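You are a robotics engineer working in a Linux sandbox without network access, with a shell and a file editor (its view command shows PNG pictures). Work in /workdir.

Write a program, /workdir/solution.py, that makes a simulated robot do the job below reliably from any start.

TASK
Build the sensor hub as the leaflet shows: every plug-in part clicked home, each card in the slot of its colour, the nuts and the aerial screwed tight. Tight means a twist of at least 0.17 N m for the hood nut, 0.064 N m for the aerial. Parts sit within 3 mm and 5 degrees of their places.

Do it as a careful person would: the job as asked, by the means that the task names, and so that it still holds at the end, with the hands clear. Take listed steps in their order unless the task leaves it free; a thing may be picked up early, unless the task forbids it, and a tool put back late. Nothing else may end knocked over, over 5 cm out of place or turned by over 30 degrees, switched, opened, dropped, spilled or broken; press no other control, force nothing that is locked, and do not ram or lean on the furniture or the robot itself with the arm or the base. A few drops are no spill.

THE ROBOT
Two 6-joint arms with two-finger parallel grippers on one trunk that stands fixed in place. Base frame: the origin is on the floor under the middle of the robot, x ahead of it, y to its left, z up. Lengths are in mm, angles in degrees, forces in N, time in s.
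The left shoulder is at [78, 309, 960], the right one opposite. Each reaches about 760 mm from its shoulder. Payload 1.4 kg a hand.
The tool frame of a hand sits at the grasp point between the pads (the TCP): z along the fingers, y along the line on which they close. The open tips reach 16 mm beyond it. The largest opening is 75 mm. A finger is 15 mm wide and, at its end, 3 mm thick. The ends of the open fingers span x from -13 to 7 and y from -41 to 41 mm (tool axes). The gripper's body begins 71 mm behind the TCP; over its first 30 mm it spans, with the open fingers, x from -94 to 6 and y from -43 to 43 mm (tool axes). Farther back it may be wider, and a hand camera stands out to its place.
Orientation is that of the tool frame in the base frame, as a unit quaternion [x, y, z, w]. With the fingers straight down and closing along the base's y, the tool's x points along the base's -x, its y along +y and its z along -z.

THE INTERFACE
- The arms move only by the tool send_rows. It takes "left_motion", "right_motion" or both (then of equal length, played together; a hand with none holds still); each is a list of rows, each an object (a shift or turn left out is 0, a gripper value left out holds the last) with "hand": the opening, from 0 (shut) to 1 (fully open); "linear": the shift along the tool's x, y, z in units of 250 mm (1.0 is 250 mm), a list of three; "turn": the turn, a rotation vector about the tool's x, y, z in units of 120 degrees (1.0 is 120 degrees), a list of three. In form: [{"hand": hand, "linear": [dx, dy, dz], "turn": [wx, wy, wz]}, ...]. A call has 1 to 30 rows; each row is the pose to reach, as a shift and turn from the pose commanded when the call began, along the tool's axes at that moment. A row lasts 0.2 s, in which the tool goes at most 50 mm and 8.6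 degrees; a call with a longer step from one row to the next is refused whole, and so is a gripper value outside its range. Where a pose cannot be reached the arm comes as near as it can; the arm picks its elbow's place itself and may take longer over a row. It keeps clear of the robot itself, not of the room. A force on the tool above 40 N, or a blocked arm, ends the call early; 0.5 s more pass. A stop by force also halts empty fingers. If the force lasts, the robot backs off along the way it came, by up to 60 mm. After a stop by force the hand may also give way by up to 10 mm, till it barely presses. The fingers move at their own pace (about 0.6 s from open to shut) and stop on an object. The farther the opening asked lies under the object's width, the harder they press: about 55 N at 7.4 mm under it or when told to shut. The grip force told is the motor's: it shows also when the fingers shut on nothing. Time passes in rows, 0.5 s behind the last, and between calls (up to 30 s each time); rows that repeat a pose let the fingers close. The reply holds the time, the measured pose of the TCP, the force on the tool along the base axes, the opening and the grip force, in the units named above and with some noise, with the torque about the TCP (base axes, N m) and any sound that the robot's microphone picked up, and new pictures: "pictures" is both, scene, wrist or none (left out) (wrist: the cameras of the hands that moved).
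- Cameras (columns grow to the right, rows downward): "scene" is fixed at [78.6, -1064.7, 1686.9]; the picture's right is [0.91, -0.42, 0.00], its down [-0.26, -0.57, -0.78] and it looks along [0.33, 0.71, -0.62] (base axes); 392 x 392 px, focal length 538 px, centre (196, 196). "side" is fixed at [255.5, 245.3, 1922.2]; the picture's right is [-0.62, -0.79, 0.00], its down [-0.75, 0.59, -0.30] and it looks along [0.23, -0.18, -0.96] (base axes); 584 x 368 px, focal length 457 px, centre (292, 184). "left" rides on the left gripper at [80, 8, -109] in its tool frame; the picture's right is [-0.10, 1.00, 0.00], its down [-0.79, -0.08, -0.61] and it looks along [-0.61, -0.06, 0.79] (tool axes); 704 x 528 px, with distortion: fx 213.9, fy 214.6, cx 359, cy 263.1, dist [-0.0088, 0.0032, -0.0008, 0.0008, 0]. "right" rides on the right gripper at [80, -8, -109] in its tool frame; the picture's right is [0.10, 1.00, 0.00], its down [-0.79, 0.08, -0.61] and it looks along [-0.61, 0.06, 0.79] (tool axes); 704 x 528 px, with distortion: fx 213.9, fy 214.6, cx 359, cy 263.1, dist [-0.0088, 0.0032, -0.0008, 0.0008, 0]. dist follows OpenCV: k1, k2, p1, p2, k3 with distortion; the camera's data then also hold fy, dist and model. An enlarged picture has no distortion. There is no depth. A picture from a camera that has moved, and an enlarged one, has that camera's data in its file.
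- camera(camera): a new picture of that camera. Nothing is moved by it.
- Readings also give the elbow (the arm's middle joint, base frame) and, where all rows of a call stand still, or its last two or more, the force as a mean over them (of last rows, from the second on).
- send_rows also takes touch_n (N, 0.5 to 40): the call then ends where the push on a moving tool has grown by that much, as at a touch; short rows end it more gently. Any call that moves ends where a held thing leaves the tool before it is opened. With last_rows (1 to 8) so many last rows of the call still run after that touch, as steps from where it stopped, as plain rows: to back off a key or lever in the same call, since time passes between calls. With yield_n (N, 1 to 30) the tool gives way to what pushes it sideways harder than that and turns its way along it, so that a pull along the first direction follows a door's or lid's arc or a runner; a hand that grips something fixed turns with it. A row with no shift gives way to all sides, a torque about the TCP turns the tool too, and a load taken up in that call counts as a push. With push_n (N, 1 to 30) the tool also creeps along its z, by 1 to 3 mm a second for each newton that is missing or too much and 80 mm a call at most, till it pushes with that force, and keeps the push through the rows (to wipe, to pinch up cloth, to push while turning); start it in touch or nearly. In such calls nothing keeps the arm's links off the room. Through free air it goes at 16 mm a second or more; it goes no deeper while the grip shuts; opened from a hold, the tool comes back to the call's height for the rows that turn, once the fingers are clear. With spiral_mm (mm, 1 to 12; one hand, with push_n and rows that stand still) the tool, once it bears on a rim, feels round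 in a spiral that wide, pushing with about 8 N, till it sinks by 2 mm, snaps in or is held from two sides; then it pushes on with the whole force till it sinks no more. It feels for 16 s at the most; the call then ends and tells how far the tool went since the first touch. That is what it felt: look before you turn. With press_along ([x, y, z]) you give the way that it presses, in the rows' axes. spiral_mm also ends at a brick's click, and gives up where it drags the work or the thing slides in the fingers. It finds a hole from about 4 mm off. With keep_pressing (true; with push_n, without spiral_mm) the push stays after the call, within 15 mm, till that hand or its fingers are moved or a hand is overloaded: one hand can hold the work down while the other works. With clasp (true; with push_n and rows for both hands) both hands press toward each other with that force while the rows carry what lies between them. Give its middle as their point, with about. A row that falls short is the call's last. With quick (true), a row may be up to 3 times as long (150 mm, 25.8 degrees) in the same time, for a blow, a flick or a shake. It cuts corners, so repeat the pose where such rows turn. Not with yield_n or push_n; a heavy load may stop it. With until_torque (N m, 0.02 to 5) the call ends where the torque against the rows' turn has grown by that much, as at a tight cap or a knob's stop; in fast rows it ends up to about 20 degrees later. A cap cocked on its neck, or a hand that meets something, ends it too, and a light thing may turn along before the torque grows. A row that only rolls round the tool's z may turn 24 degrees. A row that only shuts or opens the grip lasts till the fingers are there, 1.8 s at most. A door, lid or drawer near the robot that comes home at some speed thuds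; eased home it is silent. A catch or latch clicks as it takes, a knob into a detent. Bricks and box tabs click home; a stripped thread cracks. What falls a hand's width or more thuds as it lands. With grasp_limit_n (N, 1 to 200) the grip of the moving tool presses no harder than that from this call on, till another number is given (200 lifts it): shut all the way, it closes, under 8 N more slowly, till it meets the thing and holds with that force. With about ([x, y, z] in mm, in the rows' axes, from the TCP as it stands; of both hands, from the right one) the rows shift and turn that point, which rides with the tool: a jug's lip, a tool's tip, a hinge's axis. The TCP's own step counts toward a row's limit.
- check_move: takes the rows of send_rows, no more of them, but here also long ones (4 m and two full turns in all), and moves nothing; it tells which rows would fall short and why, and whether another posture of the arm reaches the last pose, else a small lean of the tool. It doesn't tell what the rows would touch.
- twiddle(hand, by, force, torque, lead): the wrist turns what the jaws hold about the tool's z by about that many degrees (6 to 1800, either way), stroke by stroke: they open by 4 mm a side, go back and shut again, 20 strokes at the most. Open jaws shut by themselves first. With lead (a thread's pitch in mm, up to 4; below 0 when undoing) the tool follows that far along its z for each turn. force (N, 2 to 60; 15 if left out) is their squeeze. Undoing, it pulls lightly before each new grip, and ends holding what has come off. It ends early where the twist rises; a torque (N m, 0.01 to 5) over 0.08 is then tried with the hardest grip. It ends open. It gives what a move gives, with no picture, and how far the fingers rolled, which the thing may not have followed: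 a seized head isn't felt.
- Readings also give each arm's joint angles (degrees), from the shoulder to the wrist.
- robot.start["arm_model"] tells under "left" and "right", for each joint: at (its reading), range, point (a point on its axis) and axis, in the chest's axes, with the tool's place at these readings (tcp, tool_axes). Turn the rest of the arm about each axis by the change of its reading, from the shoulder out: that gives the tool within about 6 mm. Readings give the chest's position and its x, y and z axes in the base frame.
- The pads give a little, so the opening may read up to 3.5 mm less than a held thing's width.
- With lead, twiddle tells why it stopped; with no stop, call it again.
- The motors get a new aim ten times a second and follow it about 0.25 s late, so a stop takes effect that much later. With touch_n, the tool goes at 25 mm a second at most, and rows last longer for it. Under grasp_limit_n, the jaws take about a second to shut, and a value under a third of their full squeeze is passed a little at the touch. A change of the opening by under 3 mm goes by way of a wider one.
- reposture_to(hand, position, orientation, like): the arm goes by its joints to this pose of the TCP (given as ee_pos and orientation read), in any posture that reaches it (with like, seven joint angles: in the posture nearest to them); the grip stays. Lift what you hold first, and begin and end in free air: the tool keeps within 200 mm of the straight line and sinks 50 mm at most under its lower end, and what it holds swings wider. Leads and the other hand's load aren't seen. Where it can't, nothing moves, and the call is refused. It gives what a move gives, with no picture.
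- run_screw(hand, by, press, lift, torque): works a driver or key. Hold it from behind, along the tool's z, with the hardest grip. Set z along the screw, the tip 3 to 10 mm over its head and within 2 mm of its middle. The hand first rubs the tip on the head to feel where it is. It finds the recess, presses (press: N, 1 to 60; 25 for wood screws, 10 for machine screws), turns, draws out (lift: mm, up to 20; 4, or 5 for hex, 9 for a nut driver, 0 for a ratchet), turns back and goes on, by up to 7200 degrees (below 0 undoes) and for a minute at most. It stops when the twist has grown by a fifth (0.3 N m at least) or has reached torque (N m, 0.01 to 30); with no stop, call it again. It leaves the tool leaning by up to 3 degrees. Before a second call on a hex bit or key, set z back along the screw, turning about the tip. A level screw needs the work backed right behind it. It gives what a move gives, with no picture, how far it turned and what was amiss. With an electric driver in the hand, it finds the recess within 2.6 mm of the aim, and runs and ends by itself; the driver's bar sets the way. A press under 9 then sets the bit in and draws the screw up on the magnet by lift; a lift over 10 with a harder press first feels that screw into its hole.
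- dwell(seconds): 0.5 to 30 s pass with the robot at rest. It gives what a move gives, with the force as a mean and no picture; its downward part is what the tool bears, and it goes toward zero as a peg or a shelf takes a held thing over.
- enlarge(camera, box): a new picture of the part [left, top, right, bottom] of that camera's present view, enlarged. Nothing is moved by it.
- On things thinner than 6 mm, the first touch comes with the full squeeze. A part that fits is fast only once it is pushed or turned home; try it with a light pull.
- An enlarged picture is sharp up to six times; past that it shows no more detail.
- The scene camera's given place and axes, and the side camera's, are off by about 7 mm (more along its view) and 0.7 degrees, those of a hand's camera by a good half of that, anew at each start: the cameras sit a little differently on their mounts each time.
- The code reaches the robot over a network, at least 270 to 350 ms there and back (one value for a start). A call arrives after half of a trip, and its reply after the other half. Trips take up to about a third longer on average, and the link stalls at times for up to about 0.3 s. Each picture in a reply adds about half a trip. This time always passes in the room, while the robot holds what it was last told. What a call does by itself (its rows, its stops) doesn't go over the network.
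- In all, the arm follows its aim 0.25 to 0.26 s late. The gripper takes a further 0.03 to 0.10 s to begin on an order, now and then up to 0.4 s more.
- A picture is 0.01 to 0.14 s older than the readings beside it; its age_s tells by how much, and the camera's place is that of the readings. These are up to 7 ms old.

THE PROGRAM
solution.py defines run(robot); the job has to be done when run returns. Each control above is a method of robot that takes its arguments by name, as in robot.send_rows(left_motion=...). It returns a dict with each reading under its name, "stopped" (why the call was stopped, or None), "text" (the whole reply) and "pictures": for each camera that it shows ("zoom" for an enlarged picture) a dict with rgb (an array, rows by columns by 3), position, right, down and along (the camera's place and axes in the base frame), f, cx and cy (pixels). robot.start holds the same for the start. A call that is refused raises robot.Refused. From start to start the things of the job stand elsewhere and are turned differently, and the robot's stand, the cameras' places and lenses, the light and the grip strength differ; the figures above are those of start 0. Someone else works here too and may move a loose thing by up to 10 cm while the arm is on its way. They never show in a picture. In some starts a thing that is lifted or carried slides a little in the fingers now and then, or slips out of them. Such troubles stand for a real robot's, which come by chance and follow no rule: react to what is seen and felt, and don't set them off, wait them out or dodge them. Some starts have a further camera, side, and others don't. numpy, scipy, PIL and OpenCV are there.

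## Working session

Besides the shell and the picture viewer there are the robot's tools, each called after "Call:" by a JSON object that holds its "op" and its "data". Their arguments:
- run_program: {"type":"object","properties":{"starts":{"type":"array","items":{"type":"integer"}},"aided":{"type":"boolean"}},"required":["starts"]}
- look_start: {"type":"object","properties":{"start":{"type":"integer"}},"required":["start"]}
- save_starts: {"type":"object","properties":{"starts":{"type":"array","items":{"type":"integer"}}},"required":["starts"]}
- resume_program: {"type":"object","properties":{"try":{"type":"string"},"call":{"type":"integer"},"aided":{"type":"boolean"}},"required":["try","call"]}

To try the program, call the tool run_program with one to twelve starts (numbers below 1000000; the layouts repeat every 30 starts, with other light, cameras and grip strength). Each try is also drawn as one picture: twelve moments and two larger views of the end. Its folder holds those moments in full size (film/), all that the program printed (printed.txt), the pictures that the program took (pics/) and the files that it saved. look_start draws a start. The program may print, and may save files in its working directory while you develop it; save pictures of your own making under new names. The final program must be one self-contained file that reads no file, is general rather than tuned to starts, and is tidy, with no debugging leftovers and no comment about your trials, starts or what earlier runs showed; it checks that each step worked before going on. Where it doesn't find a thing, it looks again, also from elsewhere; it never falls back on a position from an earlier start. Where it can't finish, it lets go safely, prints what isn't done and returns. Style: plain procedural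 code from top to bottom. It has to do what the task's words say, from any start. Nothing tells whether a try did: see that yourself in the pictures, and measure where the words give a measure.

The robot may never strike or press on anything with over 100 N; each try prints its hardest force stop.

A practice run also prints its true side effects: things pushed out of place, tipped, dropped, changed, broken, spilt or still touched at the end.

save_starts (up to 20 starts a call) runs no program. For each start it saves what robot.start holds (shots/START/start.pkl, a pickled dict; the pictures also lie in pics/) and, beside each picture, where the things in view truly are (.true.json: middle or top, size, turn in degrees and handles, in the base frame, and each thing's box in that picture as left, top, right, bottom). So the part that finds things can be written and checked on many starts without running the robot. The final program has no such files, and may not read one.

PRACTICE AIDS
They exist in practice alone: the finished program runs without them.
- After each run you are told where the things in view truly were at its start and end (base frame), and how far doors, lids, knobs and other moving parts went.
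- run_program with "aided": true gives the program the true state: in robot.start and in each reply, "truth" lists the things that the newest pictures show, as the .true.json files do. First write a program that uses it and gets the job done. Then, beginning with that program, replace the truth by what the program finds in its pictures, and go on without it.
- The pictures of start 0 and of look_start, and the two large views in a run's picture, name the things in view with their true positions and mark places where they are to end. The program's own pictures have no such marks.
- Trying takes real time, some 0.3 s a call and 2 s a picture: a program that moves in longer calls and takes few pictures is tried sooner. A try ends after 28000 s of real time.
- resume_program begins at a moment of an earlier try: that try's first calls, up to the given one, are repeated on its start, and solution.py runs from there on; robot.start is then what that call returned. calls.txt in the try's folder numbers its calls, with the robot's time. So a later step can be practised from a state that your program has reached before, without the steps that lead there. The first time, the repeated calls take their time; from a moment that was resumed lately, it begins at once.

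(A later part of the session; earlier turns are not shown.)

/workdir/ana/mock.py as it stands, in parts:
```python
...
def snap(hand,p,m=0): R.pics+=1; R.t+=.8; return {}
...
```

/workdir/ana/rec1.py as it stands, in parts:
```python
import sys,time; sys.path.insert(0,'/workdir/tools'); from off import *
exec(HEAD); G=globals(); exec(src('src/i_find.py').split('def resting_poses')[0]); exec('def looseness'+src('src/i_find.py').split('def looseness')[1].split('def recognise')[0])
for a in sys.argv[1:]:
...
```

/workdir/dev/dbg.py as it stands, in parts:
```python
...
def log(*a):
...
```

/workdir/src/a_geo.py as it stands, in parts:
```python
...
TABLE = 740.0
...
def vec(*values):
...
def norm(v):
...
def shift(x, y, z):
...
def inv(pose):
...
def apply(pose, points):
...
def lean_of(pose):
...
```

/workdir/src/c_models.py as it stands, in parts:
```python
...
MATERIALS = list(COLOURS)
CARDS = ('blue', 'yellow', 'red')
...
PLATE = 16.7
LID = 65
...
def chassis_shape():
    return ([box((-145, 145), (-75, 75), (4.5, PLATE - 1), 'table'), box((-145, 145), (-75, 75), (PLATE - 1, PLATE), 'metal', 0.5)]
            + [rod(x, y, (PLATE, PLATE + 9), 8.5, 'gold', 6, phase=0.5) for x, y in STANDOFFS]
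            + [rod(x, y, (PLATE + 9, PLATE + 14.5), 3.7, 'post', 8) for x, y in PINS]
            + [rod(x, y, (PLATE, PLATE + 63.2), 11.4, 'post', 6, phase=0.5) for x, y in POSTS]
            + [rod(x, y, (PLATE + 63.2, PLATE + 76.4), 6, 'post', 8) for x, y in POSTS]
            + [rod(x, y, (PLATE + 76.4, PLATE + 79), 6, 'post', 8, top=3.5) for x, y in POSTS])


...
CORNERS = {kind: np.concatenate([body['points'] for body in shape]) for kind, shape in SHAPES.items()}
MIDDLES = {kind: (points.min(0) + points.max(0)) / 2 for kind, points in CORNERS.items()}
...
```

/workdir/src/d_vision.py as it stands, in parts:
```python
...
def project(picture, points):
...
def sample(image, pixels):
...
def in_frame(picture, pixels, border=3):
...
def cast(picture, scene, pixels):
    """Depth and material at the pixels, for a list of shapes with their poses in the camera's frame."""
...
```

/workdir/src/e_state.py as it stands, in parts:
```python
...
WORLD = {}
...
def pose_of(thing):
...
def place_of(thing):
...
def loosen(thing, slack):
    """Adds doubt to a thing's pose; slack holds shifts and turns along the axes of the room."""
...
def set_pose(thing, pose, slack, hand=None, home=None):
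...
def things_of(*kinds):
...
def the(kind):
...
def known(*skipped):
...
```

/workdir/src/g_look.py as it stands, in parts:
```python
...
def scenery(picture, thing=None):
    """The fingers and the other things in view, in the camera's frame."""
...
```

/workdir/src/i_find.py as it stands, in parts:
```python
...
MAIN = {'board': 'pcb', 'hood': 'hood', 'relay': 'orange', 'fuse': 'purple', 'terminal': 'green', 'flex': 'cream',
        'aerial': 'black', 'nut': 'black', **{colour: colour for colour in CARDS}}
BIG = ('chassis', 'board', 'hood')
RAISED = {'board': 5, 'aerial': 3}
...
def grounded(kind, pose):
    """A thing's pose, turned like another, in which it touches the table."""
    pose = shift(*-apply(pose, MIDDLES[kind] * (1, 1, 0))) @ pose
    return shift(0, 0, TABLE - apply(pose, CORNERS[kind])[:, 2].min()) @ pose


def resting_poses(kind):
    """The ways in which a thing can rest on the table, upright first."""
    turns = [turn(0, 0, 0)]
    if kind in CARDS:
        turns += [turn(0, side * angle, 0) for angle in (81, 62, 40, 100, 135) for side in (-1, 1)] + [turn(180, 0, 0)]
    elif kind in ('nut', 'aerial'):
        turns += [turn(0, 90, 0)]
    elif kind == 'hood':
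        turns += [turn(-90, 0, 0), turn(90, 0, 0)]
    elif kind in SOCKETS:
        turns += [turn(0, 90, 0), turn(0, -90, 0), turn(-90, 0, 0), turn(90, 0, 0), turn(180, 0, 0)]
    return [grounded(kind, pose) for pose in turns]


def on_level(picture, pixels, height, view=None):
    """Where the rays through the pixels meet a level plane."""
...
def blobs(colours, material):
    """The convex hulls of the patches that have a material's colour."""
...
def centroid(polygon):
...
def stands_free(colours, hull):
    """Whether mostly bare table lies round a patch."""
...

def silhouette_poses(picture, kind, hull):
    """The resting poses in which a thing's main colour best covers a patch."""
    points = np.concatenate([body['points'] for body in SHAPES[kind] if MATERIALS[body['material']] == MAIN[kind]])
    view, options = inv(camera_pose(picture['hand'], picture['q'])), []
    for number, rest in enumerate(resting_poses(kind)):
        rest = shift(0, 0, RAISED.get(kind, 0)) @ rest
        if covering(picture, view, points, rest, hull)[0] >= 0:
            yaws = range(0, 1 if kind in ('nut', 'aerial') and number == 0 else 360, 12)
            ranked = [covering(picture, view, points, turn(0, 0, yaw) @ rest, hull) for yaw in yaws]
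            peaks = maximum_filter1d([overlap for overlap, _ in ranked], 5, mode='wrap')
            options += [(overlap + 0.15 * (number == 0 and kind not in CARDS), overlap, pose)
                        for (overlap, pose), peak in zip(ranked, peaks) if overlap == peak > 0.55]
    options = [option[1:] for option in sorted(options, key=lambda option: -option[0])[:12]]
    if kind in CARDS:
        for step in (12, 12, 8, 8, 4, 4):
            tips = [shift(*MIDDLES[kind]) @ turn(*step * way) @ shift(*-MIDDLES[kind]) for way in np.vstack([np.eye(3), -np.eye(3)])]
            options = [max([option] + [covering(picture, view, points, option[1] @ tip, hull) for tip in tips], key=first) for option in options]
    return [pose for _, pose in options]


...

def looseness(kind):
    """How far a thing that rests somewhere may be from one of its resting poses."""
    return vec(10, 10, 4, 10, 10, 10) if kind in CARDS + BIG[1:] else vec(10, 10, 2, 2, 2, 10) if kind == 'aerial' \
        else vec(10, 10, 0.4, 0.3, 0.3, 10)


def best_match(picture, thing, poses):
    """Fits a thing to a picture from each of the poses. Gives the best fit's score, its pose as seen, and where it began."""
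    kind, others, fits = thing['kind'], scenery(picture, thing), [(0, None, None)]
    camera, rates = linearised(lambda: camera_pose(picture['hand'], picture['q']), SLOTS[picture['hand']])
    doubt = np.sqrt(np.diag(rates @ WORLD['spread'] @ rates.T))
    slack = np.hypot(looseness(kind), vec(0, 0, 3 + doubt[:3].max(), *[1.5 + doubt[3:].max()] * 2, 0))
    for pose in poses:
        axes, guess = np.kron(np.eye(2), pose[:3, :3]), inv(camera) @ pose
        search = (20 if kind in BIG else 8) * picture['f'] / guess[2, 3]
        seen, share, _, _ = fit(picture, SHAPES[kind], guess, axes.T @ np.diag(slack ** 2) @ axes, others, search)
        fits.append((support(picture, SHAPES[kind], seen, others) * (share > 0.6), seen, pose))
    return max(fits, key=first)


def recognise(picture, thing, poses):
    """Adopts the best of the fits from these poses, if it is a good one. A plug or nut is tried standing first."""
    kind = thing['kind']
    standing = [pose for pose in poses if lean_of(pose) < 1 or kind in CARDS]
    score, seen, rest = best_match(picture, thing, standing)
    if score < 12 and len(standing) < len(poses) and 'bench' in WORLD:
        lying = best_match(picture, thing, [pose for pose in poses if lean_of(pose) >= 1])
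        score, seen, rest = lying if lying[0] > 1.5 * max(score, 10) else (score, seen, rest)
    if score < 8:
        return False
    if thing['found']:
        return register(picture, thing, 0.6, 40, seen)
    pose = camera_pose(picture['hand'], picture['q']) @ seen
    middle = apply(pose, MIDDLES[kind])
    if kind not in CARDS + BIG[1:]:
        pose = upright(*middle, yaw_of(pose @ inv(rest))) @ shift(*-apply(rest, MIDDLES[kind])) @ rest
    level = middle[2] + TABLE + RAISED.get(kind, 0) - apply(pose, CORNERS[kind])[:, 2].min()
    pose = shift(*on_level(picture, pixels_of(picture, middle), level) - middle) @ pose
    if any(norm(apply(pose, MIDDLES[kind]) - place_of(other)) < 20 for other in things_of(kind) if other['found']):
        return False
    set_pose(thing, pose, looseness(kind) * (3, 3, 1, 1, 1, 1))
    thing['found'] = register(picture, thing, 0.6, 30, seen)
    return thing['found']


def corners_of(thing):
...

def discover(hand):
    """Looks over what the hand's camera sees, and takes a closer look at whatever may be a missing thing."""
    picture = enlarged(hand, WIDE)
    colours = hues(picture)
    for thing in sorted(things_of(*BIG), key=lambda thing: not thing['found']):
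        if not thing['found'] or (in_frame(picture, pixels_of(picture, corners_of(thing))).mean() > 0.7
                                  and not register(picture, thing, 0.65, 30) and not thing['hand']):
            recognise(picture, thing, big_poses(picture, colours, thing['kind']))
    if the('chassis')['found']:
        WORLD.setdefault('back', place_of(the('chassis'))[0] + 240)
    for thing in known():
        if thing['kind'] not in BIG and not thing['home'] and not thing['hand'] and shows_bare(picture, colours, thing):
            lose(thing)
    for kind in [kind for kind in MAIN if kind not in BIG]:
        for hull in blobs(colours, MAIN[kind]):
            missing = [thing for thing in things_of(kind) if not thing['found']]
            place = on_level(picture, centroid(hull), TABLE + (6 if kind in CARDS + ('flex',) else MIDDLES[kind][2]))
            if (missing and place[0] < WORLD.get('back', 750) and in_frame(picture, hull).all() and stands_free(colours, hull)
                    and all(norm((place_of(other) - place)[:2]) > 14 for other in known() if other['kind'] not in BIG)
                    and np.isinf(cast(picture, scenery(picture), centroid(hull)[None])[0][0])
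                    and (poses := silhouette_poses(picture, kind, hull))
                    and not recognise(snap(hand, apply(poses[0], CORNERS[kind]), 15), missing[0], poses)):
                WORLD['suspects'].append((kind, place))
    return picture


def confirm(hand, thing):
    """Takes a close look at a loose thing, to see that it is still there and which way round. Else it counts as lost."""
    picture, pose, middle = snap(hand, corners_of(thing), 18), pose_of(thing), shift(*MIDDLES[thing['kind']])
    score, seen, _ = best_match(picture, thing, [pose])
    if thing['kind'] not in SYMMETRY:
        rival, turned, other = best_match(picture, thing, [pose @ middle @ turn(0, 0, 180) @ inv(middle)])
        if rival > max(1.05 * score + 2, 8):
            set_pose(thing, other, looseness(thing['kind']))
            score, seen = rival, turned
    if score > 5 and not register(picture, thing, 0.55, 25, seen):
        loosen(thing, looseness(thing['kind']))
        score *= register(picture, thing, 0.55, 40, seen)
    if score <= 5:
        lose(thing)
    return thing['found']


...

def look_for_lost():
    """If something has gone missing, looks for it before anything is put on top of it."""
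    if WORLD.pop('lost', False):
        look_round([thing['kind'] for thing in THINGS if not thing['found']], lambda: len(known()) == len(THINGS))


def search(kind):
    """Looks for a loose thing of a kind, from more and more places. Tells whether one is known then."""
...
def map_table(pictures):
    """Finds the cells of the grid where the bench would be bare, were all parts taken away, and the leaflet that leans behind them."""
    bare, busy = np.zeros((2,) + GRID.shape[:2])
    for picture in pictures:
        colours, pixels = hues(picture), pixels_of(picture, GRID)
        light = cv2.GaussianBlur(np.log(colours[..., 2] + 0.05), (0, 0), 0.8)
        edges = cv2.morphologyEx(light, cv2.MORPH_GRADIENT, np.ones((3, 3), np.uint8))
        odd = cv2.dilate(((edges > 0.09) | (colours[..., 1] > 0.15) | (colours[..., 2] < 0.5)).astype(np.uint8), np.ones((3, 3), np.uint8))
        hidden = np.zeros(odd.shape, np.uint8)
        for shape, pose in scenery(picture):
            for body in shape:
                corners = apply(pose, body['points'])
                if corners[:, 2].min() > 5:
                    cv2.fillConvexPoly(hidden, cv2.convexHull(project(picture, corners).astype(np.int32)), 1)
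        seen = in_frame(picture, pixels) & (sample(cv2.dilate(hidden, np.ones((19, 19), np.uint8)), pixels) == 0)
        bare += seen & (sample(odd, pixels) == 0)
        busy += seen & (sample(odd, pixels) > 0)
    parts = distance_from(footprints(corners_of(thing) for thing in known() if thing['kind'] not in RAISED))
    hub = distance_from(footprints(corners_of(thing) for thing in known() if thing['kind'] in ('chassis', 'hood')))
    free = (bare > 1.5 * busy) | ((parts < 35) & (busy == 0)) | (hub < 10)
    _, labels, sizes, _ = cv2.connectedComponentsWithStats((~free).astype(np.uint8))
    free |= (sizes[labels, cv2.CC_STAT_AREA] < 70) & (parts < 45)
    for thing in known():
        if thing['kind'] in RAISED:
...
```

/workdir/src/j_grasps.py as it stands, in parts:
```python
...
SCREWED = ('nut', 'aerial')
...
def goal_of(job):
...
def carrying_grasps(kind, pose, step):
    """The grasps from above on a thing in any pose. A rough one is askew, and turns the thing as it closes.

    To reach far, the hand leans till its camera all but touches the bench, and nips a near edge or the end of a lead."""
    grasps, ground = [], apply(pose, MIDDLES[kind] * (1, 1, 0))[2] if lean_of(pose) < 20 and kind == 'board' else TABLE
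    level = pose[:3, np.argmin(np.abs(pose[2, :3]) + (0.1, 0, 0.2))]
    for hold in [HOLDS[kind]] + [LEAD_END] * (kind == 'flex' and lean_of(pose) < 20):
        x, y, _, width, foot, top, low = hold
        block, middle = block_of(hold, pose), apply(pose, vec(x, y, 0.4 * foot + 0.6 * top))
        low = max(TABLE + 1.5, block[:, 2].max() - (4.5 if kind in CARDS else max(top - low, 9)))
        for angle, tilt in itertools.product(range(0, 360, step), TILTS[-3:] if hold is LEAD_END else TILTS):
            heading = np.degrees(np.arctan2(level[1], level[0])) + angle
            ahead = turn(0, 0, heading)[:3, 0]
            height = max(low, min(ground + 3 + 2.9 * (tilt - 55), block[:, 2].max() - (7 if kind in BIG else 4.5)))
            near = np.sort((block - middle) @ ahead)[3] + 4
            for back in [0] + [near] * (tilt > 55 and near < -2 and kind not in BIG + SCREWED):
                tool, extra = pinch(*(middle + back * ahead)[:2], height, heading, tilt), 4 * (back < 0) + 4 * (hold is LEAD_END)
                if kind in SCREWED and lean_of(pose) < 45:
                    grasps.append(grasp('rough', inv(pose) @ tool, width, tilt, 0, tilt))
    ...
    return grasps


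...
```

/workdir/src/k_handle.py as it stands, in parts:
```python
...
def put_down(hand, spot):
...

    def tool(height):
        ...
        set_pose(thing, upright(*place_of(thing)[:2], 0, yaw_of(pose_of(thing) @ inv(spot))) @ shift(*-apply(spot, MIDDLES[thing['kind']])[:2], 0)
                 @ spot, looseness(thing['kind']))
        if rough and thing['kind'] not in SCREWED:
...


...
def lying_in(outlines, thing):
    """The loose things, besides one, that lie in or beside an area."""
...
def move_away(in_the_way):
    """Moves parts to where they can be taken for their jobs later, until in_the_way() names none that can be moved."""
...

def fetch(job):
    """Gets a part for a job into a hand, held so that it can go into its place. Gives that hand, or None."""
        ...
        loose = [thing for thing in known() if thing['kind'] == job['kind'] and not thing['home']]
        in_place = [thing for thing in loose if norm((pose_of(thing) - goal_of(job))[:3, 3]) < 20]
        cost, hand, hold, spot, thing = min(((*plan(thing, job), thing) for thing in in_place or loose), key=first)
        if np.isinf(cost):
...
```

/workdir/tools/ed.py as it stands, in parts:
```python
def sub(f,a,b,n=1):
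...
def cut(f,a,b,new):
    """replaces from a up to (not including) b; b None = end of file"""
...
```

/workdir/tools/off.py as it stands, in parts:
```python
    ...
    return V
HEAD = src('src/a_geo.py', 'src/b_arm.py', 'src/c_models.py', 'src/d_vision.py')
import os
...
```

```bash
cd /workdir; python3 - <<'E'
exec(open('/workdir/tools/ed.py').read())
sub('src/j_grasps.py', "for back in [0] + [near] * (tilt > 55 and near < -2 and kind not in BIG + SCREWED):", "for back in (0, near) if tilt > 55 and near < -2 and kind not in BIG + SCREWED else (0,):")
E
time MF=-c ./mk.sh 9 18 19 0 14 13 | cut -c1-1100
```

```text
L9 249 cpu 127 time 1870 yellow:lg27/56 > R:lf0/15 > U:lf0/26 > X:lf0/24 > X:lf0/12 > DRAG[580. 135.]-90>[420. 180.]-90(3.2) FAR X X:rr66/10 > board:lr52/46 > board:lf12/39 blue:lc36/32 > blue:rg0/56 H0/12 yellow:rg0/56 H0/12 red:lg28/56 > red:rg28/56 H0/12 R:lf0/15 R:lf0/15 R:lf43/15 > R:lf0/28 U:lf0/26 U:lf55/10 > U:lf0/10 hood:rf52/18 nut:lf0/24 S235 nut:lr48/24 > nut:lf4/24 S230 X:lf0/12 X:lf0/12 X:lf0/12 X:lf43/24 T:rf20/14 T:rf10/14 T:rc59/14 > T:lf0/14 aerial:rf0/15 > aerial:lf0/15 S240
L18 168 cpu 100 time 1749 R:lf0/15 > X:rf0/12 > X:rf10/12 > X:lf0/24 > nut:lf0/24 > DRAG[577.  87.]-90>[412.  -0.]-90(0.0) board:lr57/44 > board:lf20/22 blue:lg10/56 H28/32 yellow:lf6/32 red:lc0/13 > red:lg0/56 H20/12 R:lf28/28 R:lf20/15 R:lf20/28 U:lf52/10 > U:rf0/10 U:lc59/26 > U:lf10/10 hood:rf36/56 nut:lf0/24 S240 nut:rr52/24 > nut:rf0/24 S235 X:lf0/12 X:rf10/12 X:rf0/12 X:rf48/24 T:rf28/22 T:rf0/14 > T:rf0/14 T:rc59/14 > T:rf0/14 aerial:rf0/15 S235
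L19 169 cpu 104 time 1911 R:rf10/15 > R:rf36/15 > U:rf0/10 > X:lf0/12 > X:rf0/12 > T:rf0/22 > T:rf0/22 > nut:rr20/24 > nut:lf0/24 > DRAG[660. -83.]-79>[468. -40.]-90(5.0) board:lf48/22 > U:rf0/10 > X:rf0/12 > nut:rf0/24 > board:rf43/22 > board:rf20/39 blue:lf46/32 yellow:lg1/56 H28/12 red:lg10/56 H20/12 R:rf0/28 R:rf10/28 R:lf36/28 U:rf0/10 U:rr52/25 > U:rf0/10 hood:rr66/52 > hood:rf28/56 nut:lf8/24 S230 nut:rf0/24 S235 X:lf0/12 X:rf10/12 X:rf0/12 X:rf36/12 > X:rf0/12 T:rf0/14 T:rf0/14 T:rf10/14 aerial:rf3/15 S230
L0 60 cpu 91 time 1767 R:lf0/28 > U:rf0/10 > X:lf0/12 > T:rf0/14 > T:lf0/14 > nut:rf0/24 > DRAG[569.  39.]-90>[404.  20.]-90(0.1) red:lc10/12 > board:lf44/39 > board:lf20/39 blue:lg8/56 H36/12 yellow:lg9/56 H28/32 red:lg10/56 H20/12 R:lf28/28 R:lf20/28 R:lf48/15 > R:lf10/28 U:rf0/10 U:rf0/26 hood:rf28/56 nut:lr36/24 > nut:lf0/24 S235 nut:lr48/24 > nut:rf0/24 S235 X:lf0/12 X:rf28/24 X:rf28/24 NOT:X(unseen) T:rf0/14 T:lf0/14 T:rf0/22 > T:rf0/14 aerial:rf0/15 S235
L14 74 cpu 98 time 1774 yellow:lc0/12 > R:lf0/15 > U:lf0/26 > X:rf0/24 > X:rf0/12 > X:rf0/12 > T:lf0/14 > T:rf20/22 > T:lf0/14 > nut:rr0/24 > DRAG[604. 134.]-89>[420.  20.]-90(0.6) board:lc59/40 > board:lf5/39 blue:lf49/32 yellow:lg0/56 H28/12 red:lg10/56 H20/12 R:lf28/28 R:lf20/15 R:lf43/28 > R:lf20/15 U:lf20/10 U:rf20/26 hood:rf36/56 nut:rr43/24 > nut:lf0/24 S240 nut:rf0/24 S235 X:rf28/24 X:rf10/12 X:rf0/12 NOT:X(unseen) T:lf0/14 T:rf0/14 T:lf10/14 aerial:rf4/15 S230
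L13 73 cpu 90 time 1729 red:lg1/56 > R:lf28/15 > R:rf10/15 > U:rf0/26 > nut:rf0/24 > nut:rf0/24 > DRAG[550. -91.]-87>[420. -20.]-90(0.0) red:lg0/56 > R:lf0/15 > board:lf37/22 > board:lf10/22 blue:lf27/32 yellow:lf37/32 red:lg0/56 H20/12 R:rf0/28 R:lf28/15 R:lf20/15 U:rf0/10 U:lf52/10 > U:lf20/10 hood:rf52/56 nut:rr28/24 > nut:lf0/24 S240 nut:rf0/24 S240 X:rf28/24 X:rf10/12 X:rf28/24 X:rf55/12 > X:rf0/12 T:rf0/14 T:rf0/14 T:rf0/14 aerial:rf5/15 !route-1 S230
real	5m10.924s
user	10m8.029s
sys	0m2.386s
```

```bash
cd /workdir; cat > ana/slips.py <<'E'
import glob,re,sys
tot=0;n=0
for f in sorted(glob.glob('/workdir/runs/0*/log.txt')):
    r=f.split('/')[-2]
    if int(r[:3])<int(sys.argv[1]): continue
    L=open(f).read().split('\n'); last=None; picks=0; ev=[]; ctx=''
    for l in L:
        m=re.match(r'\[(\d+)\] t(\d+)\s+(\w+)(.*)',l)
        if m:
            if m[3]=='pick' and '->' not in m[4]: what=m[4].split()[1:3]
            if m[3]=='close_on' and 'True' in m[4]: picks+=1; last=(int(m[1]),int(m[2]))
            if m[3] in('put_down','line_up','screw_home','tuck_in','hand_over','lower_in','has_entered','close_on','push_home','is_caught'): ctx=m[3]+('>' if '->' in m[4] else '')
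        if 'left the tool' in l and ctx!='screw_home': ev.append(f"{what[0]}/{what[1][0]}@{l[1:l.index(']')]}(+{int(l[1:l.index(']')])-last[0] if last else '?'} {ctx} {re.search('row [0-9]+',l)[0] if 'row' in l else ''})")
    tot+=picks; n+=len(ev)
    if ev: print(r,picks,*ev)
print(tot,n)
E
python3 ana/slips.py 15
```

```text
020_start61 6 board/f@184(+12 put_down row 1) board/f@242(+2 close_on> row 1)
023_start120 10 nut/f@349(+90 line_up> row 12)
023_start125 9 nut/f@253(+69 line_up> row 15) nut/f@366(+72 line_up> row 15) nut/f@374(+80 line_up> row 13) nut/f@381(+87 line_up> row 11) nut/f@388(+94 line_up> row 9) nut/f@403(+109 line_up> row 15) nut/f@411(+117 line_up> row 11) nut/f@426(+132 line_up> row 12) nut/f@434(+140 line_up> row 10) nut/f@441(+147 line_up> row 12)
023_start126 11 nut/f@261(+74 line_up> row 13) nut/f@268(+81 line_up> row 11) nut/f@276(+89 line_up> row 14) nut/f@410(+70 line_up> row 15) nut/f@417(+77 line_up> row 9) nut/f@424(+84 line_up> row 9) nut/f@431(+91 line_up> row 8) nut/f@439(+99 line_up> row 14) nut/f@446(+106 line_up> row 11) nut/f@453(+113 line_up> row 9) nut/f@460(+120 line_up> row 9) nut/f@467(+127 line_up> row 7) nut/f@474(+134 line_up> row 12)
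023_start127 8 nut/f@298(+67 line_up> row 15) nut/f@306(+75 line_up> row 10) nut/f@313(+82 line_up> row 8) nut/f@320(+89 line_up> row 8) nut/f@327(+96 line_up> row 12) nut/f@335(+104 line_up> row 11) nut/f@342(+111 line_up> row 9) nut/f@349(+118 line_up> row 9) nut/f@357(+126 line_up> row 9) nut/f@364(+133 line_up> row 10) aerial/f@463(+87 line_up> row 11) aerial/f@470(+94 line_up> row 10)
023_start79 17 nut/r@135(+2 put_down row 9)
025_start181 19 yellow/c@485(+2 put_down row 8)
025_start195 24 fuse/f@378(+32 put_down row 9)
026_start272 8 hood/f@200(+2 line_up row 17)
026_start279 9 flex/f@108(+2 put_down row 15)
026_start284 13 board/f@269(+2 line_up row 10)
701 44
```

```bash
cd /workdir; cat src/d_vision.py
```

```text
# ---------------------------------------------------------------- fitting a shape to a picture

def features(rgb):
    """Brightness and two colour ratios, all logarithmic, so that shade and colour cast only shift them."""
    r, g, b = np.moveaxis(np.log(np.asarray(rgb, np.float32) + 10), -1, 0)
    return np.stack([0.15 * (r + g + b), r - g, b - g], -1)


TINTS = features(list(COLOURS.values()))


def project(picture, points):
    return points[..., :2] / np.maximum(points[..., 2:], 1) * picture['f'] + (picture['cx'], picture['cy'])


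def rays(picture, pixels):
    flat = (pixels - vec(picture['cx'], picture['cy'])) / picture['f']
    return np.concatenate([flat, np.ones(flat.shape[:-1] + (1,))], -1)


def sample(image, pixels):
    where = (pixels - 0.5).astype(np.float32)
    return cv2.remap(image, where[..., 0], where[..., 1], cv2.INTER_LINEAR, borderMode=cv2.BORDER_REPLICATE)


def in_frame(picture, pixels, border=3):
    height, width = picture['rgb'].shape[:2]
    return ((pixels > border) & (pixels < (width - border, height - border))).all(-1)


def cast(picture, scene, pixels):
    """Depth and material at the pixels, for a list of shapes with their poses in the camera's frame."""
    ray = rays(picture, pixels)
    depth, material = np.full(len(ray), np.inf), np.zeros(len(ray), int)
    for shape, pose in scene:
        eye = inv(pose)[:3, 3]
        local = ray @ pose[:3, :3]
        for body in shape:
            corners = project(picture, apply(pose, body['points']))
            near = np.flatnonzero(((pixels >= corners.min(0)) & (pixels <= corners.max(0))).all(1))
            if len(near):
                rate = local[near] @ body['planes'][:, :3].T + 1e-12
                t = -(body['planes'][:, :3] @ eye + body['planes'][:, 3]) / rate
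                enter = np.where(rate < 0, t, 0).max(1)
                hit = (enter < np.where(rate > 0, t, np.inf).min(1)) & (enter < depth[near])
                depth[near[hit]], material[near[hit]] = enter[hit], body['material']
    return depth, material


def outline(picture, shape, pose, others, spacing):
    """Points on the shape's visible borders between two materials, with the contrast to expect there."""
    eye = inv(pose)[:3, 3]
    found = []
    for index, body in enumerate(shape):
        a, b, one, other = body['edges'].T
        points, normals = body['points'], body['planes'][:, :3]
        facing = normals @ eye + body['planes'][:, 3] > 0
        corners = project(picture, apply(pose, points))
        counts = np.clip(np.linalg.norm(corners[a] - corners[b], axis=1) / spacing, 1, 150).astype(int)
        counts *= facing[one] != facing[other]
        edge = np.repeat(np.arange(len(a)), counts)
        along = (np.arange(len(edge)) - np.repeat(counts.cumsum() - counts, counts) + 0.5) / counts[edge]
        run = points[b[edge]] - points[a[edge]]
        point = points[a[edge]] + along[:, None] * run
        outward = normals[one[edge]] + normals[other[edge]]
        across = unit(np.cross(point - eye, run))
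        across *= np.sign((across * outward).sum(1, keepdims=True))
        found.append((point, point + body['radius'] * (across - outward), across,
                      np.stack([0 * edge + index, a[edge], b[edge], along], 1)))
    sharp, point, across, ident = map(np.concatenate, zip(*found))
    seen = apply(pose, sharp)
    pixel = project(picture, seen)
    normal = unit(project(picture, apply(pose, sharp + 0.1 * across)) - pixel)
    keep = in_frame(picture, pixel) & (seen[:, 2] > 20)
    point, seen, pixel, normal, ident, sharp = point[keep], seen[keep], pixel[keep], normal[keep], ident[keep], sharp[keep]
    depth, material = cast(picture, [(shape, pose), *others], np.concatenate([pixel - normal, pixel + normal]))
    depth, material = depth.reshape(2, -1), material.reshape(2, -1)
    own = np.array([body['material'] for body in shape])[ident[:, 0].astype(int)]
    keep = (depth.min(0) > seen[:, 2] - 1.5 - 4 * seen[:, 2] / picture['f']) & (material[0] == own)
    keep &= (material[0] != material[1]) & (material[1] != MATERIALS.index('finger'))
    outline.ident = (ident[keep], (point - sharp)[keep])
    return point[keep], normal[keep], (TINTS[material[1]] - TINTS[material[0]])[keep]


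def smoothed(picture, blur):
    if ('smooth', blur) not in picture:
        picture['smooth', blur] = cv2.GaussianBlur(features(picture['rgb']), (0, 0), blur)
    return picture['smooth', blur]


def responses(picture, pixel, normal, contrast, reach, blur):
    """How well the picture shows the expected contrast at steps along each point's normal."""
    step = max(0.5, blur / 2)
    offsets = np.arange(-np.ceil(reach / step), np.ceil(reach / step) + 1) * step
    line = pixel[:, None] + offsets[:, None] * normal[:, None]
    gap, image = (0.7 + blur) * normal[:, None], smoothed(picture, blur)
    sideways = gap[..., ::-1] * (1.5, -1.5)
    change = sum(sample(image, line + gap + k * sideways) - sample(image, line - gap + k * sideways)
                 for k in (-1, 0, 1)) / 3
    size = np.linalg.norm(contrast, axis=1)[:, None]
    along = (change * contrast[:, None]).sum(2) / size
    agreement = np.clip(along / (np.linalg.norm(change, axis=2) + 1e-6), 0, 1)
    return offsets, along * agreement ** 2 / size


def best_shift(picture, pixel, normal, contrast, reach):
    """The shift of the whole outline in the picture at which most of it meets an edge."""
    stride = max(1.5, reach / 25)
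    offsets, response = responses(picture, pixel, normal, contrast, reach, 1.5)
    response = maximum_filter1d(np.clip(response, 0, 0.35), 2 * round(stride) + 1)
    shifts = np.stack(np.meshgrid(*[np.arange(-reach, reach + 1, stride)] * 2), -1).reshape(-1, 2)
    shifts = shifts[np.linalg.norm(shifts, axis=1) <= reach]
    column = np.rint((normal @ shifts.T - offsets[0]) / (offsets[1] - offsets[0])).astype(int)
    votes = np.take_along_axis(response, np.clip(column, 0, len(offsets) - 1), 1).mean(0)
    return shifts[np.argmax(votes * (1 - 0.15 * (shifts ** 2).sum(1) / reach ** 2))]


def fit(picture, shape, guess, spread, others=(), search=12, start=None):
    """Fits a shape's pose (camera frame) to a picture, from a guess with that covariance and up to search px off.

    Gives the pose, the share of the outline that was found, the measured twist from the guess and its covariance."""
    pose, share, information, prior = guess if start is None else start, 0.0, np.zeros((6, 6)), np.linalg.inv(spread)
    for width in [width for width, beyond in ((0, 12), (24, 60), (12, 9)) if search > beyond] + [6, 3, 2]:
        for spacing in (4 if 0 < width < 6 else 7, 2):
            point, normal, contrast = outline(picture, shape, pose, others, spacing)
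            if len(point) > 24:
                break
        if len(point) < 12:
            share = 0.0
            break
        pixel = project(picture, apply(pose, point))
        if width == 0:
            offsets = (normal @ best_shift(picture, pixel, normal, contrast, search))[:, None]
            strength, width = np.ones_like(offsets), 6
        else:
            steps, response = responses(picture, pixel, normal, contrast, width + 1.5, np.clip(width / 8, 0.7, 1.5))
            left, middle, right = response[:, :-2], response[:, 1:-1], response[:, 2:]
            peak = (middle > left) & (middle >= right) & (middle > 0.07) & (middle > 0.25 * response.max(1)[:, None])
            offsets = steps[1:-1] + (steps[1] - steps[0]) * np.clip(
                (right - left) / (2 * (2 * middle - left - right) + 1e-9), -1, 1)
            strength = peak * np.minimum(middle, 0.4) / 0.4
        rate = np.stack([((project(picture, apply(pose @ from_twist(0.01 * e), point)) - pixel) * normal).sum(1)
                         for e in np.eye(6)], 1) * 100
        change, before = np.zeros(6), twist(inv(guess) @ pose)
        for sigma in width * vec(1, 0.7, 0.5, 0.4, 0.3, 0.3):
            weight = strength * (np.exp(-0.5 * ((offsets - (rate @ change)[:, None]) / sigma) ** 2) if offsets.shape[1] > 1 else 1)
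            total = weight.sum(1)
            wanted = (weight * offsets).sum(1) / (total + 1e-9)
            trust = total / (total + 0.1) / max(1, len(point) / 40) / max(0.5, width / 4) ** 2
            information = (rate.T * trust) @ rate
            change = np.linalg.solve(information + prior, (rate.T * trust) @ wanted - prior @ before)
        pose = pose @ from_twist(change)
        share = float(((strength > 0) & (np.abs(offsets - (rate @ change)[:, None]) < 1.5)).any(1).mean())
        fit.last = (point, normal, pixel + wanted[:, None] * normal, total / (total + 0.1), outline.ident)
    noise, moved = np.linalg.inv(information + 1e-4 * np.eye(6)), twist(inv(guess) @ pose)
    return pose, share, moved + noise @ prior @ moved, noise + (shape_error(pose, point) if share else 0)


def shape_error(pose, points):
    """The covariance that small faults of a shape add to a fit: they tell most on a small thing's distance and tilt."""
    middle, small = points.mean(0), (33 / max(25, norm(np.ptp(points, axis=0)))) ** 2
    turns = np.hstack([np.cross(middle, np.radians(np.eye(3))), np.eye(3)]) * (0.1 + 3 * small)
    seen = apply(pose, points)
    area = cv2.contourArea(cv2.convexHull((seen[:, :2] / seen[:, 2:] * seen[:, 2].mean()).astype(np.float32)))
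    away = np.pad(middle - inv(pose)[:3, 3], (0, 3)) * (0.005 + 14 / max(area, 330))
    return turns.T @ turns + np.outer(away, away) + np.diag(vec(0.15, 0.15, 0.15, 0, 0, 0) ** 2)


def support(picture, shape, pose, others):
    """How much speaks for a pose: the outline that the picture shows, less a price for all of it."""
    point, normal, contrast = outline(picture, shape, pose, others, 3)
    if len(point) < 12:
        return 0.0
    response = responses(picture, project(picture, apply(pose, point)), normal, contrast, 1.5, 1.0)[1]
    return float((np.clip(response.max(1) / 0.3, 0, 1) - 0.45).sum())
```

```bash
cd /workdir; cat > /tmp/e3.py <<'E'
exec(open('/workdir/tools/ed.py').read())
sub('src/c_models.py', "(4.5, PLATE - 1), 'table')", "(0, PLATE - 1), 'table')")
sub('src/i_find.py', "def resting_poses(kind):", '''def foot_of(kind, pose):
    """How high over the table a thing's lowest point is."""
    return apply(pose, CORNERS[kind])[:, 2].min() - TABLE


def perched(kind, pose):
    return kind not in BIG and foot_of(kind, pose) > 11


def resting_poses(kind):''')
sub('src/i_find.py', "    return shift(0, 0, TABLE - apply(pose, CORNERS[kind])[:, 2].min()) @ pose\n", "    return shift(0, 0, -foot_of(kind, pose)) @ pose\n")
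sub('src/i_find.py', '''def silhouette_poses(picture, kind, hull):
    """The resting poses in which a thing's main colour best covers a patch."""''', '''def silhouette_poses(picture, kind, hull, rise=0):
    """The poses in which a thing's main colour best covers a patch, resting on the table or that much higher."""''')
sub('src/i_find.py', "rest = shift(0, 0, RAISED.get(kind, 0)) @ rest", "rest = shift(0, 0, rise or RAISED.get(kind, 0)) @ rest")
sub('src/i_find.py', "    if kind in CARDS:\n        for step in", "    if kind in CARDS or rise:\n        for step in")
cut('src/i_find.py', "def looseness(kind):", "def best_match", '''def looseness(kind, pose):
    """How far a thing that rests somewhere may be from one of its resting poses."""
    if perched(kind, pose):
        return vec(10, 10, 6, 15, 15, 15)
    return vec(10, 10, 4, 10, 10, 10) if kind in CARDS + BIG[1:] else vec(10, 10, 2, 2, 2, 10) if kind == 'aerial' \\
        else vec(10, 10, 0.4, 0.3, 0.3, 10)


''')
sub('src/i_find.py', "    slack = np.hypot(looseness(kind), vec(0, 0, 3 + doubt[:3].max(), *[1.5 + doubt[3:].max()] * 2, 0))\n    for pose in poses:\n",
    "    for pose in poses:\n        slack = np.hypot(looseness(kind, pose), vec(0, 0, 3 + doubt[:3].max(), *[1.5 + doubt[3:].max()] * 2, 0))\n")
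sub('src/i_find.py', "if lean_of(pose) < 1 or kind in CARDS]", "if lean_of(pose) < 1 or kind in CARDS or perched(kind, pose)]")
sub('src/i_find.py', "    if kind not in CARDS + BIG[1:]:\n        pose = upright", "    if kind not in CARDS + BIG[1:] and not perched(kind, rest):\n        pose = upright")
sub('src/i_find.py', "level = middle[2] + TABLE + RAISED.get(kind, 0) - apply(pose, CORNERS[kind])[:, 2].min()", "level = middle[2] + (foot_of(kind, rest) if perched(kind, rest) else RAISED.get(kind, 0)) - foot_of(kind, pose)")
sub('src/i_find.py', "looseness(kind) * (3, 3, 1, 1, 1, 1)", "looseness(kind, pose) * (3, 3, 1, 1, 1, 1)")
sub('src/i_find.py', "set_pose(thing, other, looseness(thing['kind']))", "set_pose(thing, other, looseness(thing['kind'], pose))")
sub('src/i_find.py', "loosen(thing, looseness(thing['kind']))", "loosen(thing, looseness(thing['kind'], pose))")
sub('src/k_handle.py', "loosen(thing, looseness(thing['kind']))", "loosen(thing, looseness(thing['kind'], pose_of(thing)))")
sub('src/k_handle.py', "@ spot, looseness(thing['kind']))", "@ spot, looseness(thing['kind'], spot))")
sub('src/i_find.py', "def discover(hand):", '''def hidden_by(picture, materials, margin):
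    """The pixels, with a margin, that show the hands' and the known things' bodies of these materials."""
    mask = np.zeros(picture['rgb'].shape[:2], np.uint8)
    for shape, pose in scenery(picture):
        for body in shape:
            corners = apply(pose, body['points'])
            if corners[:, 2].min() > 5 and MATERIALS[body['material']] in materials:
                cv2.fillConvexPoly(mask, cv2.convexHull(project(picture, corners).astype(np.int32)), 1)
    return cv2.dilate(mask, np.ones((2 * margin + 1,) * 2, np.uint8))


def patches(picture, colours, kind):
    """The patches that may show a small part on the table or fallen on the hub, each with the height of what it lies on."""
    for hull in blobs(colours, MAIN[kind]):
        if stands_free(colours, hull) and np.isinf(cast(picture, scenery(picture), centroid(hull)[None])[0][0]):
            yield hull, 0
    if 'bench' in WORLD:
        decks = [(base, pose_of(the(base)) @ shift(0, 0, top)) for base, top in (('hood', LID), ('board', 4), ('chassis', PLATE))
                 if base == 'chassis' or the(base)['home']]
        for hull in blobs(np.where(hidden_by(picture, (MAIN[kind], 'finger'), 2)[..., None], np.float32((0, 0, 1)), colours), MAIN[kind]):
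            yield from [(hull, deck[2, 3] - TABLE) for base, deck in decks
                        if (abs(apply(inv(deck), on_level(picture, centroid(hull), deck[2, 3] + 6))) < CORNERS[base].max(0) + 5).all()][:1]


def discover(hand):''')
cut('src/i_find.py', "    for kind in [kind for kind in MAIN if kind not in BIG]:", "    return picture", '''    for kind in [kind for kind in MAIN if kind not in BIG and not all(thing['found'] for thing in things_of(kind))]:
        for hull, rise in patches(picture, colours, kind):
            missing = [thing for thing in things_of(kind) if not thing['found']]
            place = on_level(picture, centroid(hull), TABLE + rise + (6 if kind in CARDS + ('flex',) else MIDDLES[kind][2]))
            if (missing and place[0] < WORLD.get('back', 750) and in_frame(picture, hull).all()
                    and all(norm((place_of(other) - place)[:2]) > 14 for other in known() if other['kind'] not in BIG and not other['home'])
                    and (poses := silhouette_poses(picture, kind, hull, rise))
                    and not recognise(snap(hand, apply(poses[0], CORNERS[kind]), 15), missing[0], poses)):
                WORLD['suspects'].append((kind, place))
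''')
cut('src/i_find.py', "        hidden = np.zeros(odd.shape, np.uint8)", "        bare += seen", "        seen = in_frame(picture, pixels) & (sample(hidden_by(picture, MATERIALS, 9), pixels) == 0)\n")
sub('src/i_find.py', "for other in things_of(kind) if other['found']):", "for other in things_of(kind) if other['found'] and not other['home']):")
sub('src/k_handle.py', """        look_for_lost()
        if not search(job['kind']):""", """        move_away(lambda: [thing for thing in on_hub() if thing['kind'] != job['kind']])
        if not search(job['kind']):""")
sub('src/k_handle.py', """        in_place = [thing for thing in loose if norm((pose_of(thing) - goal_of(job))[:3, 3]) < 20]
""", """        fallen = [thing for thing in on_hub() if thing['kind'] == job['kind']]
""")
sub('src/k_handle.py', "for thing in in_place or loose)", "for thing in fallen or loose)")
sub('src/k_handle.py', "def fetch(job):", '''def on_hub():
    """The small parts that lie loose on the hub."""
    return [thing for thing in lying_in([corners_of(the('chassis'))], None) if perched(thing['kind'], pose_of(thing)) and len(thing['failed']) < 6]


def fetch(job):''')
E
python3 /tmp/e3.py; grep -n "looseness(" src/*.py dev/dbg.py | cut -c1-140; cat tools/off.py | head -30; cat ana/drydbg.py
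```

```text
src/i_find.py:157:def looseness(kind, pose):
src/i_find.py:171:        slack = np.hypot(looseness(kind, pose), vec(0, 0, 3 + doubt[:3].max(), *[1.5 + doubt[3:].max()] * 2, 0))
src/i_find.py:199:    set_pose(thing, pose, looseness(kind, pose) * (3, 3, 1, 1, 1, 1))
src/i_find.py:278:            set_pose(thing, other, looseness(thing['kind'], pose))
src/i_find.py:281:        loosen(thing, looseness(thing['kind'], pose))
src/k_handle.py:103:        loosen(thing, looseness(thing['kind'], pose_of(thing)))
src/k_handle.py:126:                 @ spot, looseness(thing['kind'], spot))
import numpy as np, cv2, pickle, sys, json, glob
from scipy.spatial.transform import Rotation as Rot
np.set_printoptions(precision=2, suppress=True, linewidth=200)
def load(name):
    d = pickle.load(open(name + '.pkl', 'rb')); d['rgb'] = cv2.imread(name + '.png' if glob.glob(name+'.png') else name+'.jpg')[..., ::-1].copy(); return d
def Kof(d): return np.array([[d['f'], 0, d['cx']], [0, d.get('fy', d['f']), d['cy']], [0, 0, 1.]])
def pnp(d, P, U):
    ok, r, t = cv2.solvePnP(np.array(P, float), np.array(U, float), Kof(d), None, flags=cv2.SOLVEPNP_SQPNP)
    r, t = cv2.solvePnPRefineLM(np.array(P, float), np.array(U, float), Kof(d), None, r, t)
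    R = cv2.Rodrigues(r)[0]; t = t.ravel()
    q = (np.array(P) @ R.T + t) @ Kof(d).T
    print('pnp res', np.abs(q[:, :2] / q[:, 2:] - U).max())
    return R, t
def rect(d, R, t, xr, yr, s, z=0, grid=10, gain=1.0):
    X, Y = np.meshgrid(np.arange(xr[0], xr[1], 1 / s), np.arange(yr[1], yr[0], -1 / s))
    q = (np.stack([X, Y, 0 * X + z], -1) @ R.T + t) @ Kof(d).T
    im = cv2.remap(d['rgb'], (q[..., 0] / q[..., 2]).astype('f4'), (q[..., 1] / q[..., 2]).astype('f4'), cv2.INTER_CUBIC)
    im = (255 * (im / 255.) ** (1 / gain)).astype('u1')
    if grid:
        for x in range(int(np.ceil(xr[0] / grid)) * grid, int(xr[1]), grid):
            cv2.putText(im, str(x), (int((x - xr[0]) * s) - 8, 10), 0, 0.35, (255, 0, 255), 1)
            for y in range(int(np.ceil(yr[0] / grid)) * grid, int(yr[1]), grid):
                cv2.drawMarker(im, (int(round((x - xr[0]) * s)), int(round((yr[1] - y) * s))), (255, 0, 255), cv2.MARKER_CROSS, 5)
        for y in range(int(np.ceil(yr[0] / grid)) * grid, int(yr[1]), grid):
            cv2.putText(im, str(y), (0, int((yr[1] - y) * s) + 4), 0, 0.35, (255, 0, 255), 1)
    return im
def out(name, im): cv2.imwrite('/workdir/v/' + name + '.png', np.ascontiguousarray(im[..., ::-1]))
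def tile(ims, cols):
    h = max(i.shape[0] for i in ims); w = max(i.shape[1] for i in ims)
    M = np.zeros(((len(ims) + cols - 1) // cols * h, cols * w, 3), 'u1')
# runs the dev build against a crude fake robot, only to catch typos in the wrappers
import sys,os,re; sys.argv=sys.argv[:1]+['-']; 
s=open('/workdir/ana/mock.py').read().split('for run in [a for a')[0]
s=s.replace("exec(src(*sorted(f[9:] for f in glob.glob('/workdir/src/[a-y]_*.py'))))","exec(open('/workdir/solution.py').read())")
s=s.replace("r={'text':text,'stopped':None}","r={'text':text,'stopped':None,'time':s.t,**{h+k:[0,0,0] for h in HANDS for k in ('_contact_force','_wrist_torque')}}")
exec(s); os.makedirs('/tmp/x_start35',exist_ok=True); os.chdir('/tmp/x_start35')
w,a,t,_=pickle.load(open('/workdir/runs/018_start35/ck_replay.pkl','rb')); WORLD.update(w,kept=[]); ARMS.update(a); THINGS[:]=t
for th in THINGS: th['home']=None
for h in HANDS: ARMS[h].update(q=joints_for(h,PARKED[h]),synced=False,width=75,stuck=np.zeros(6))
R=WORLD['robot']=Fake(); begin=prepare=lambda *a:None; place_chassis(); do_jobs(("board","blue","fuse","hood","nut","terminal"))
```

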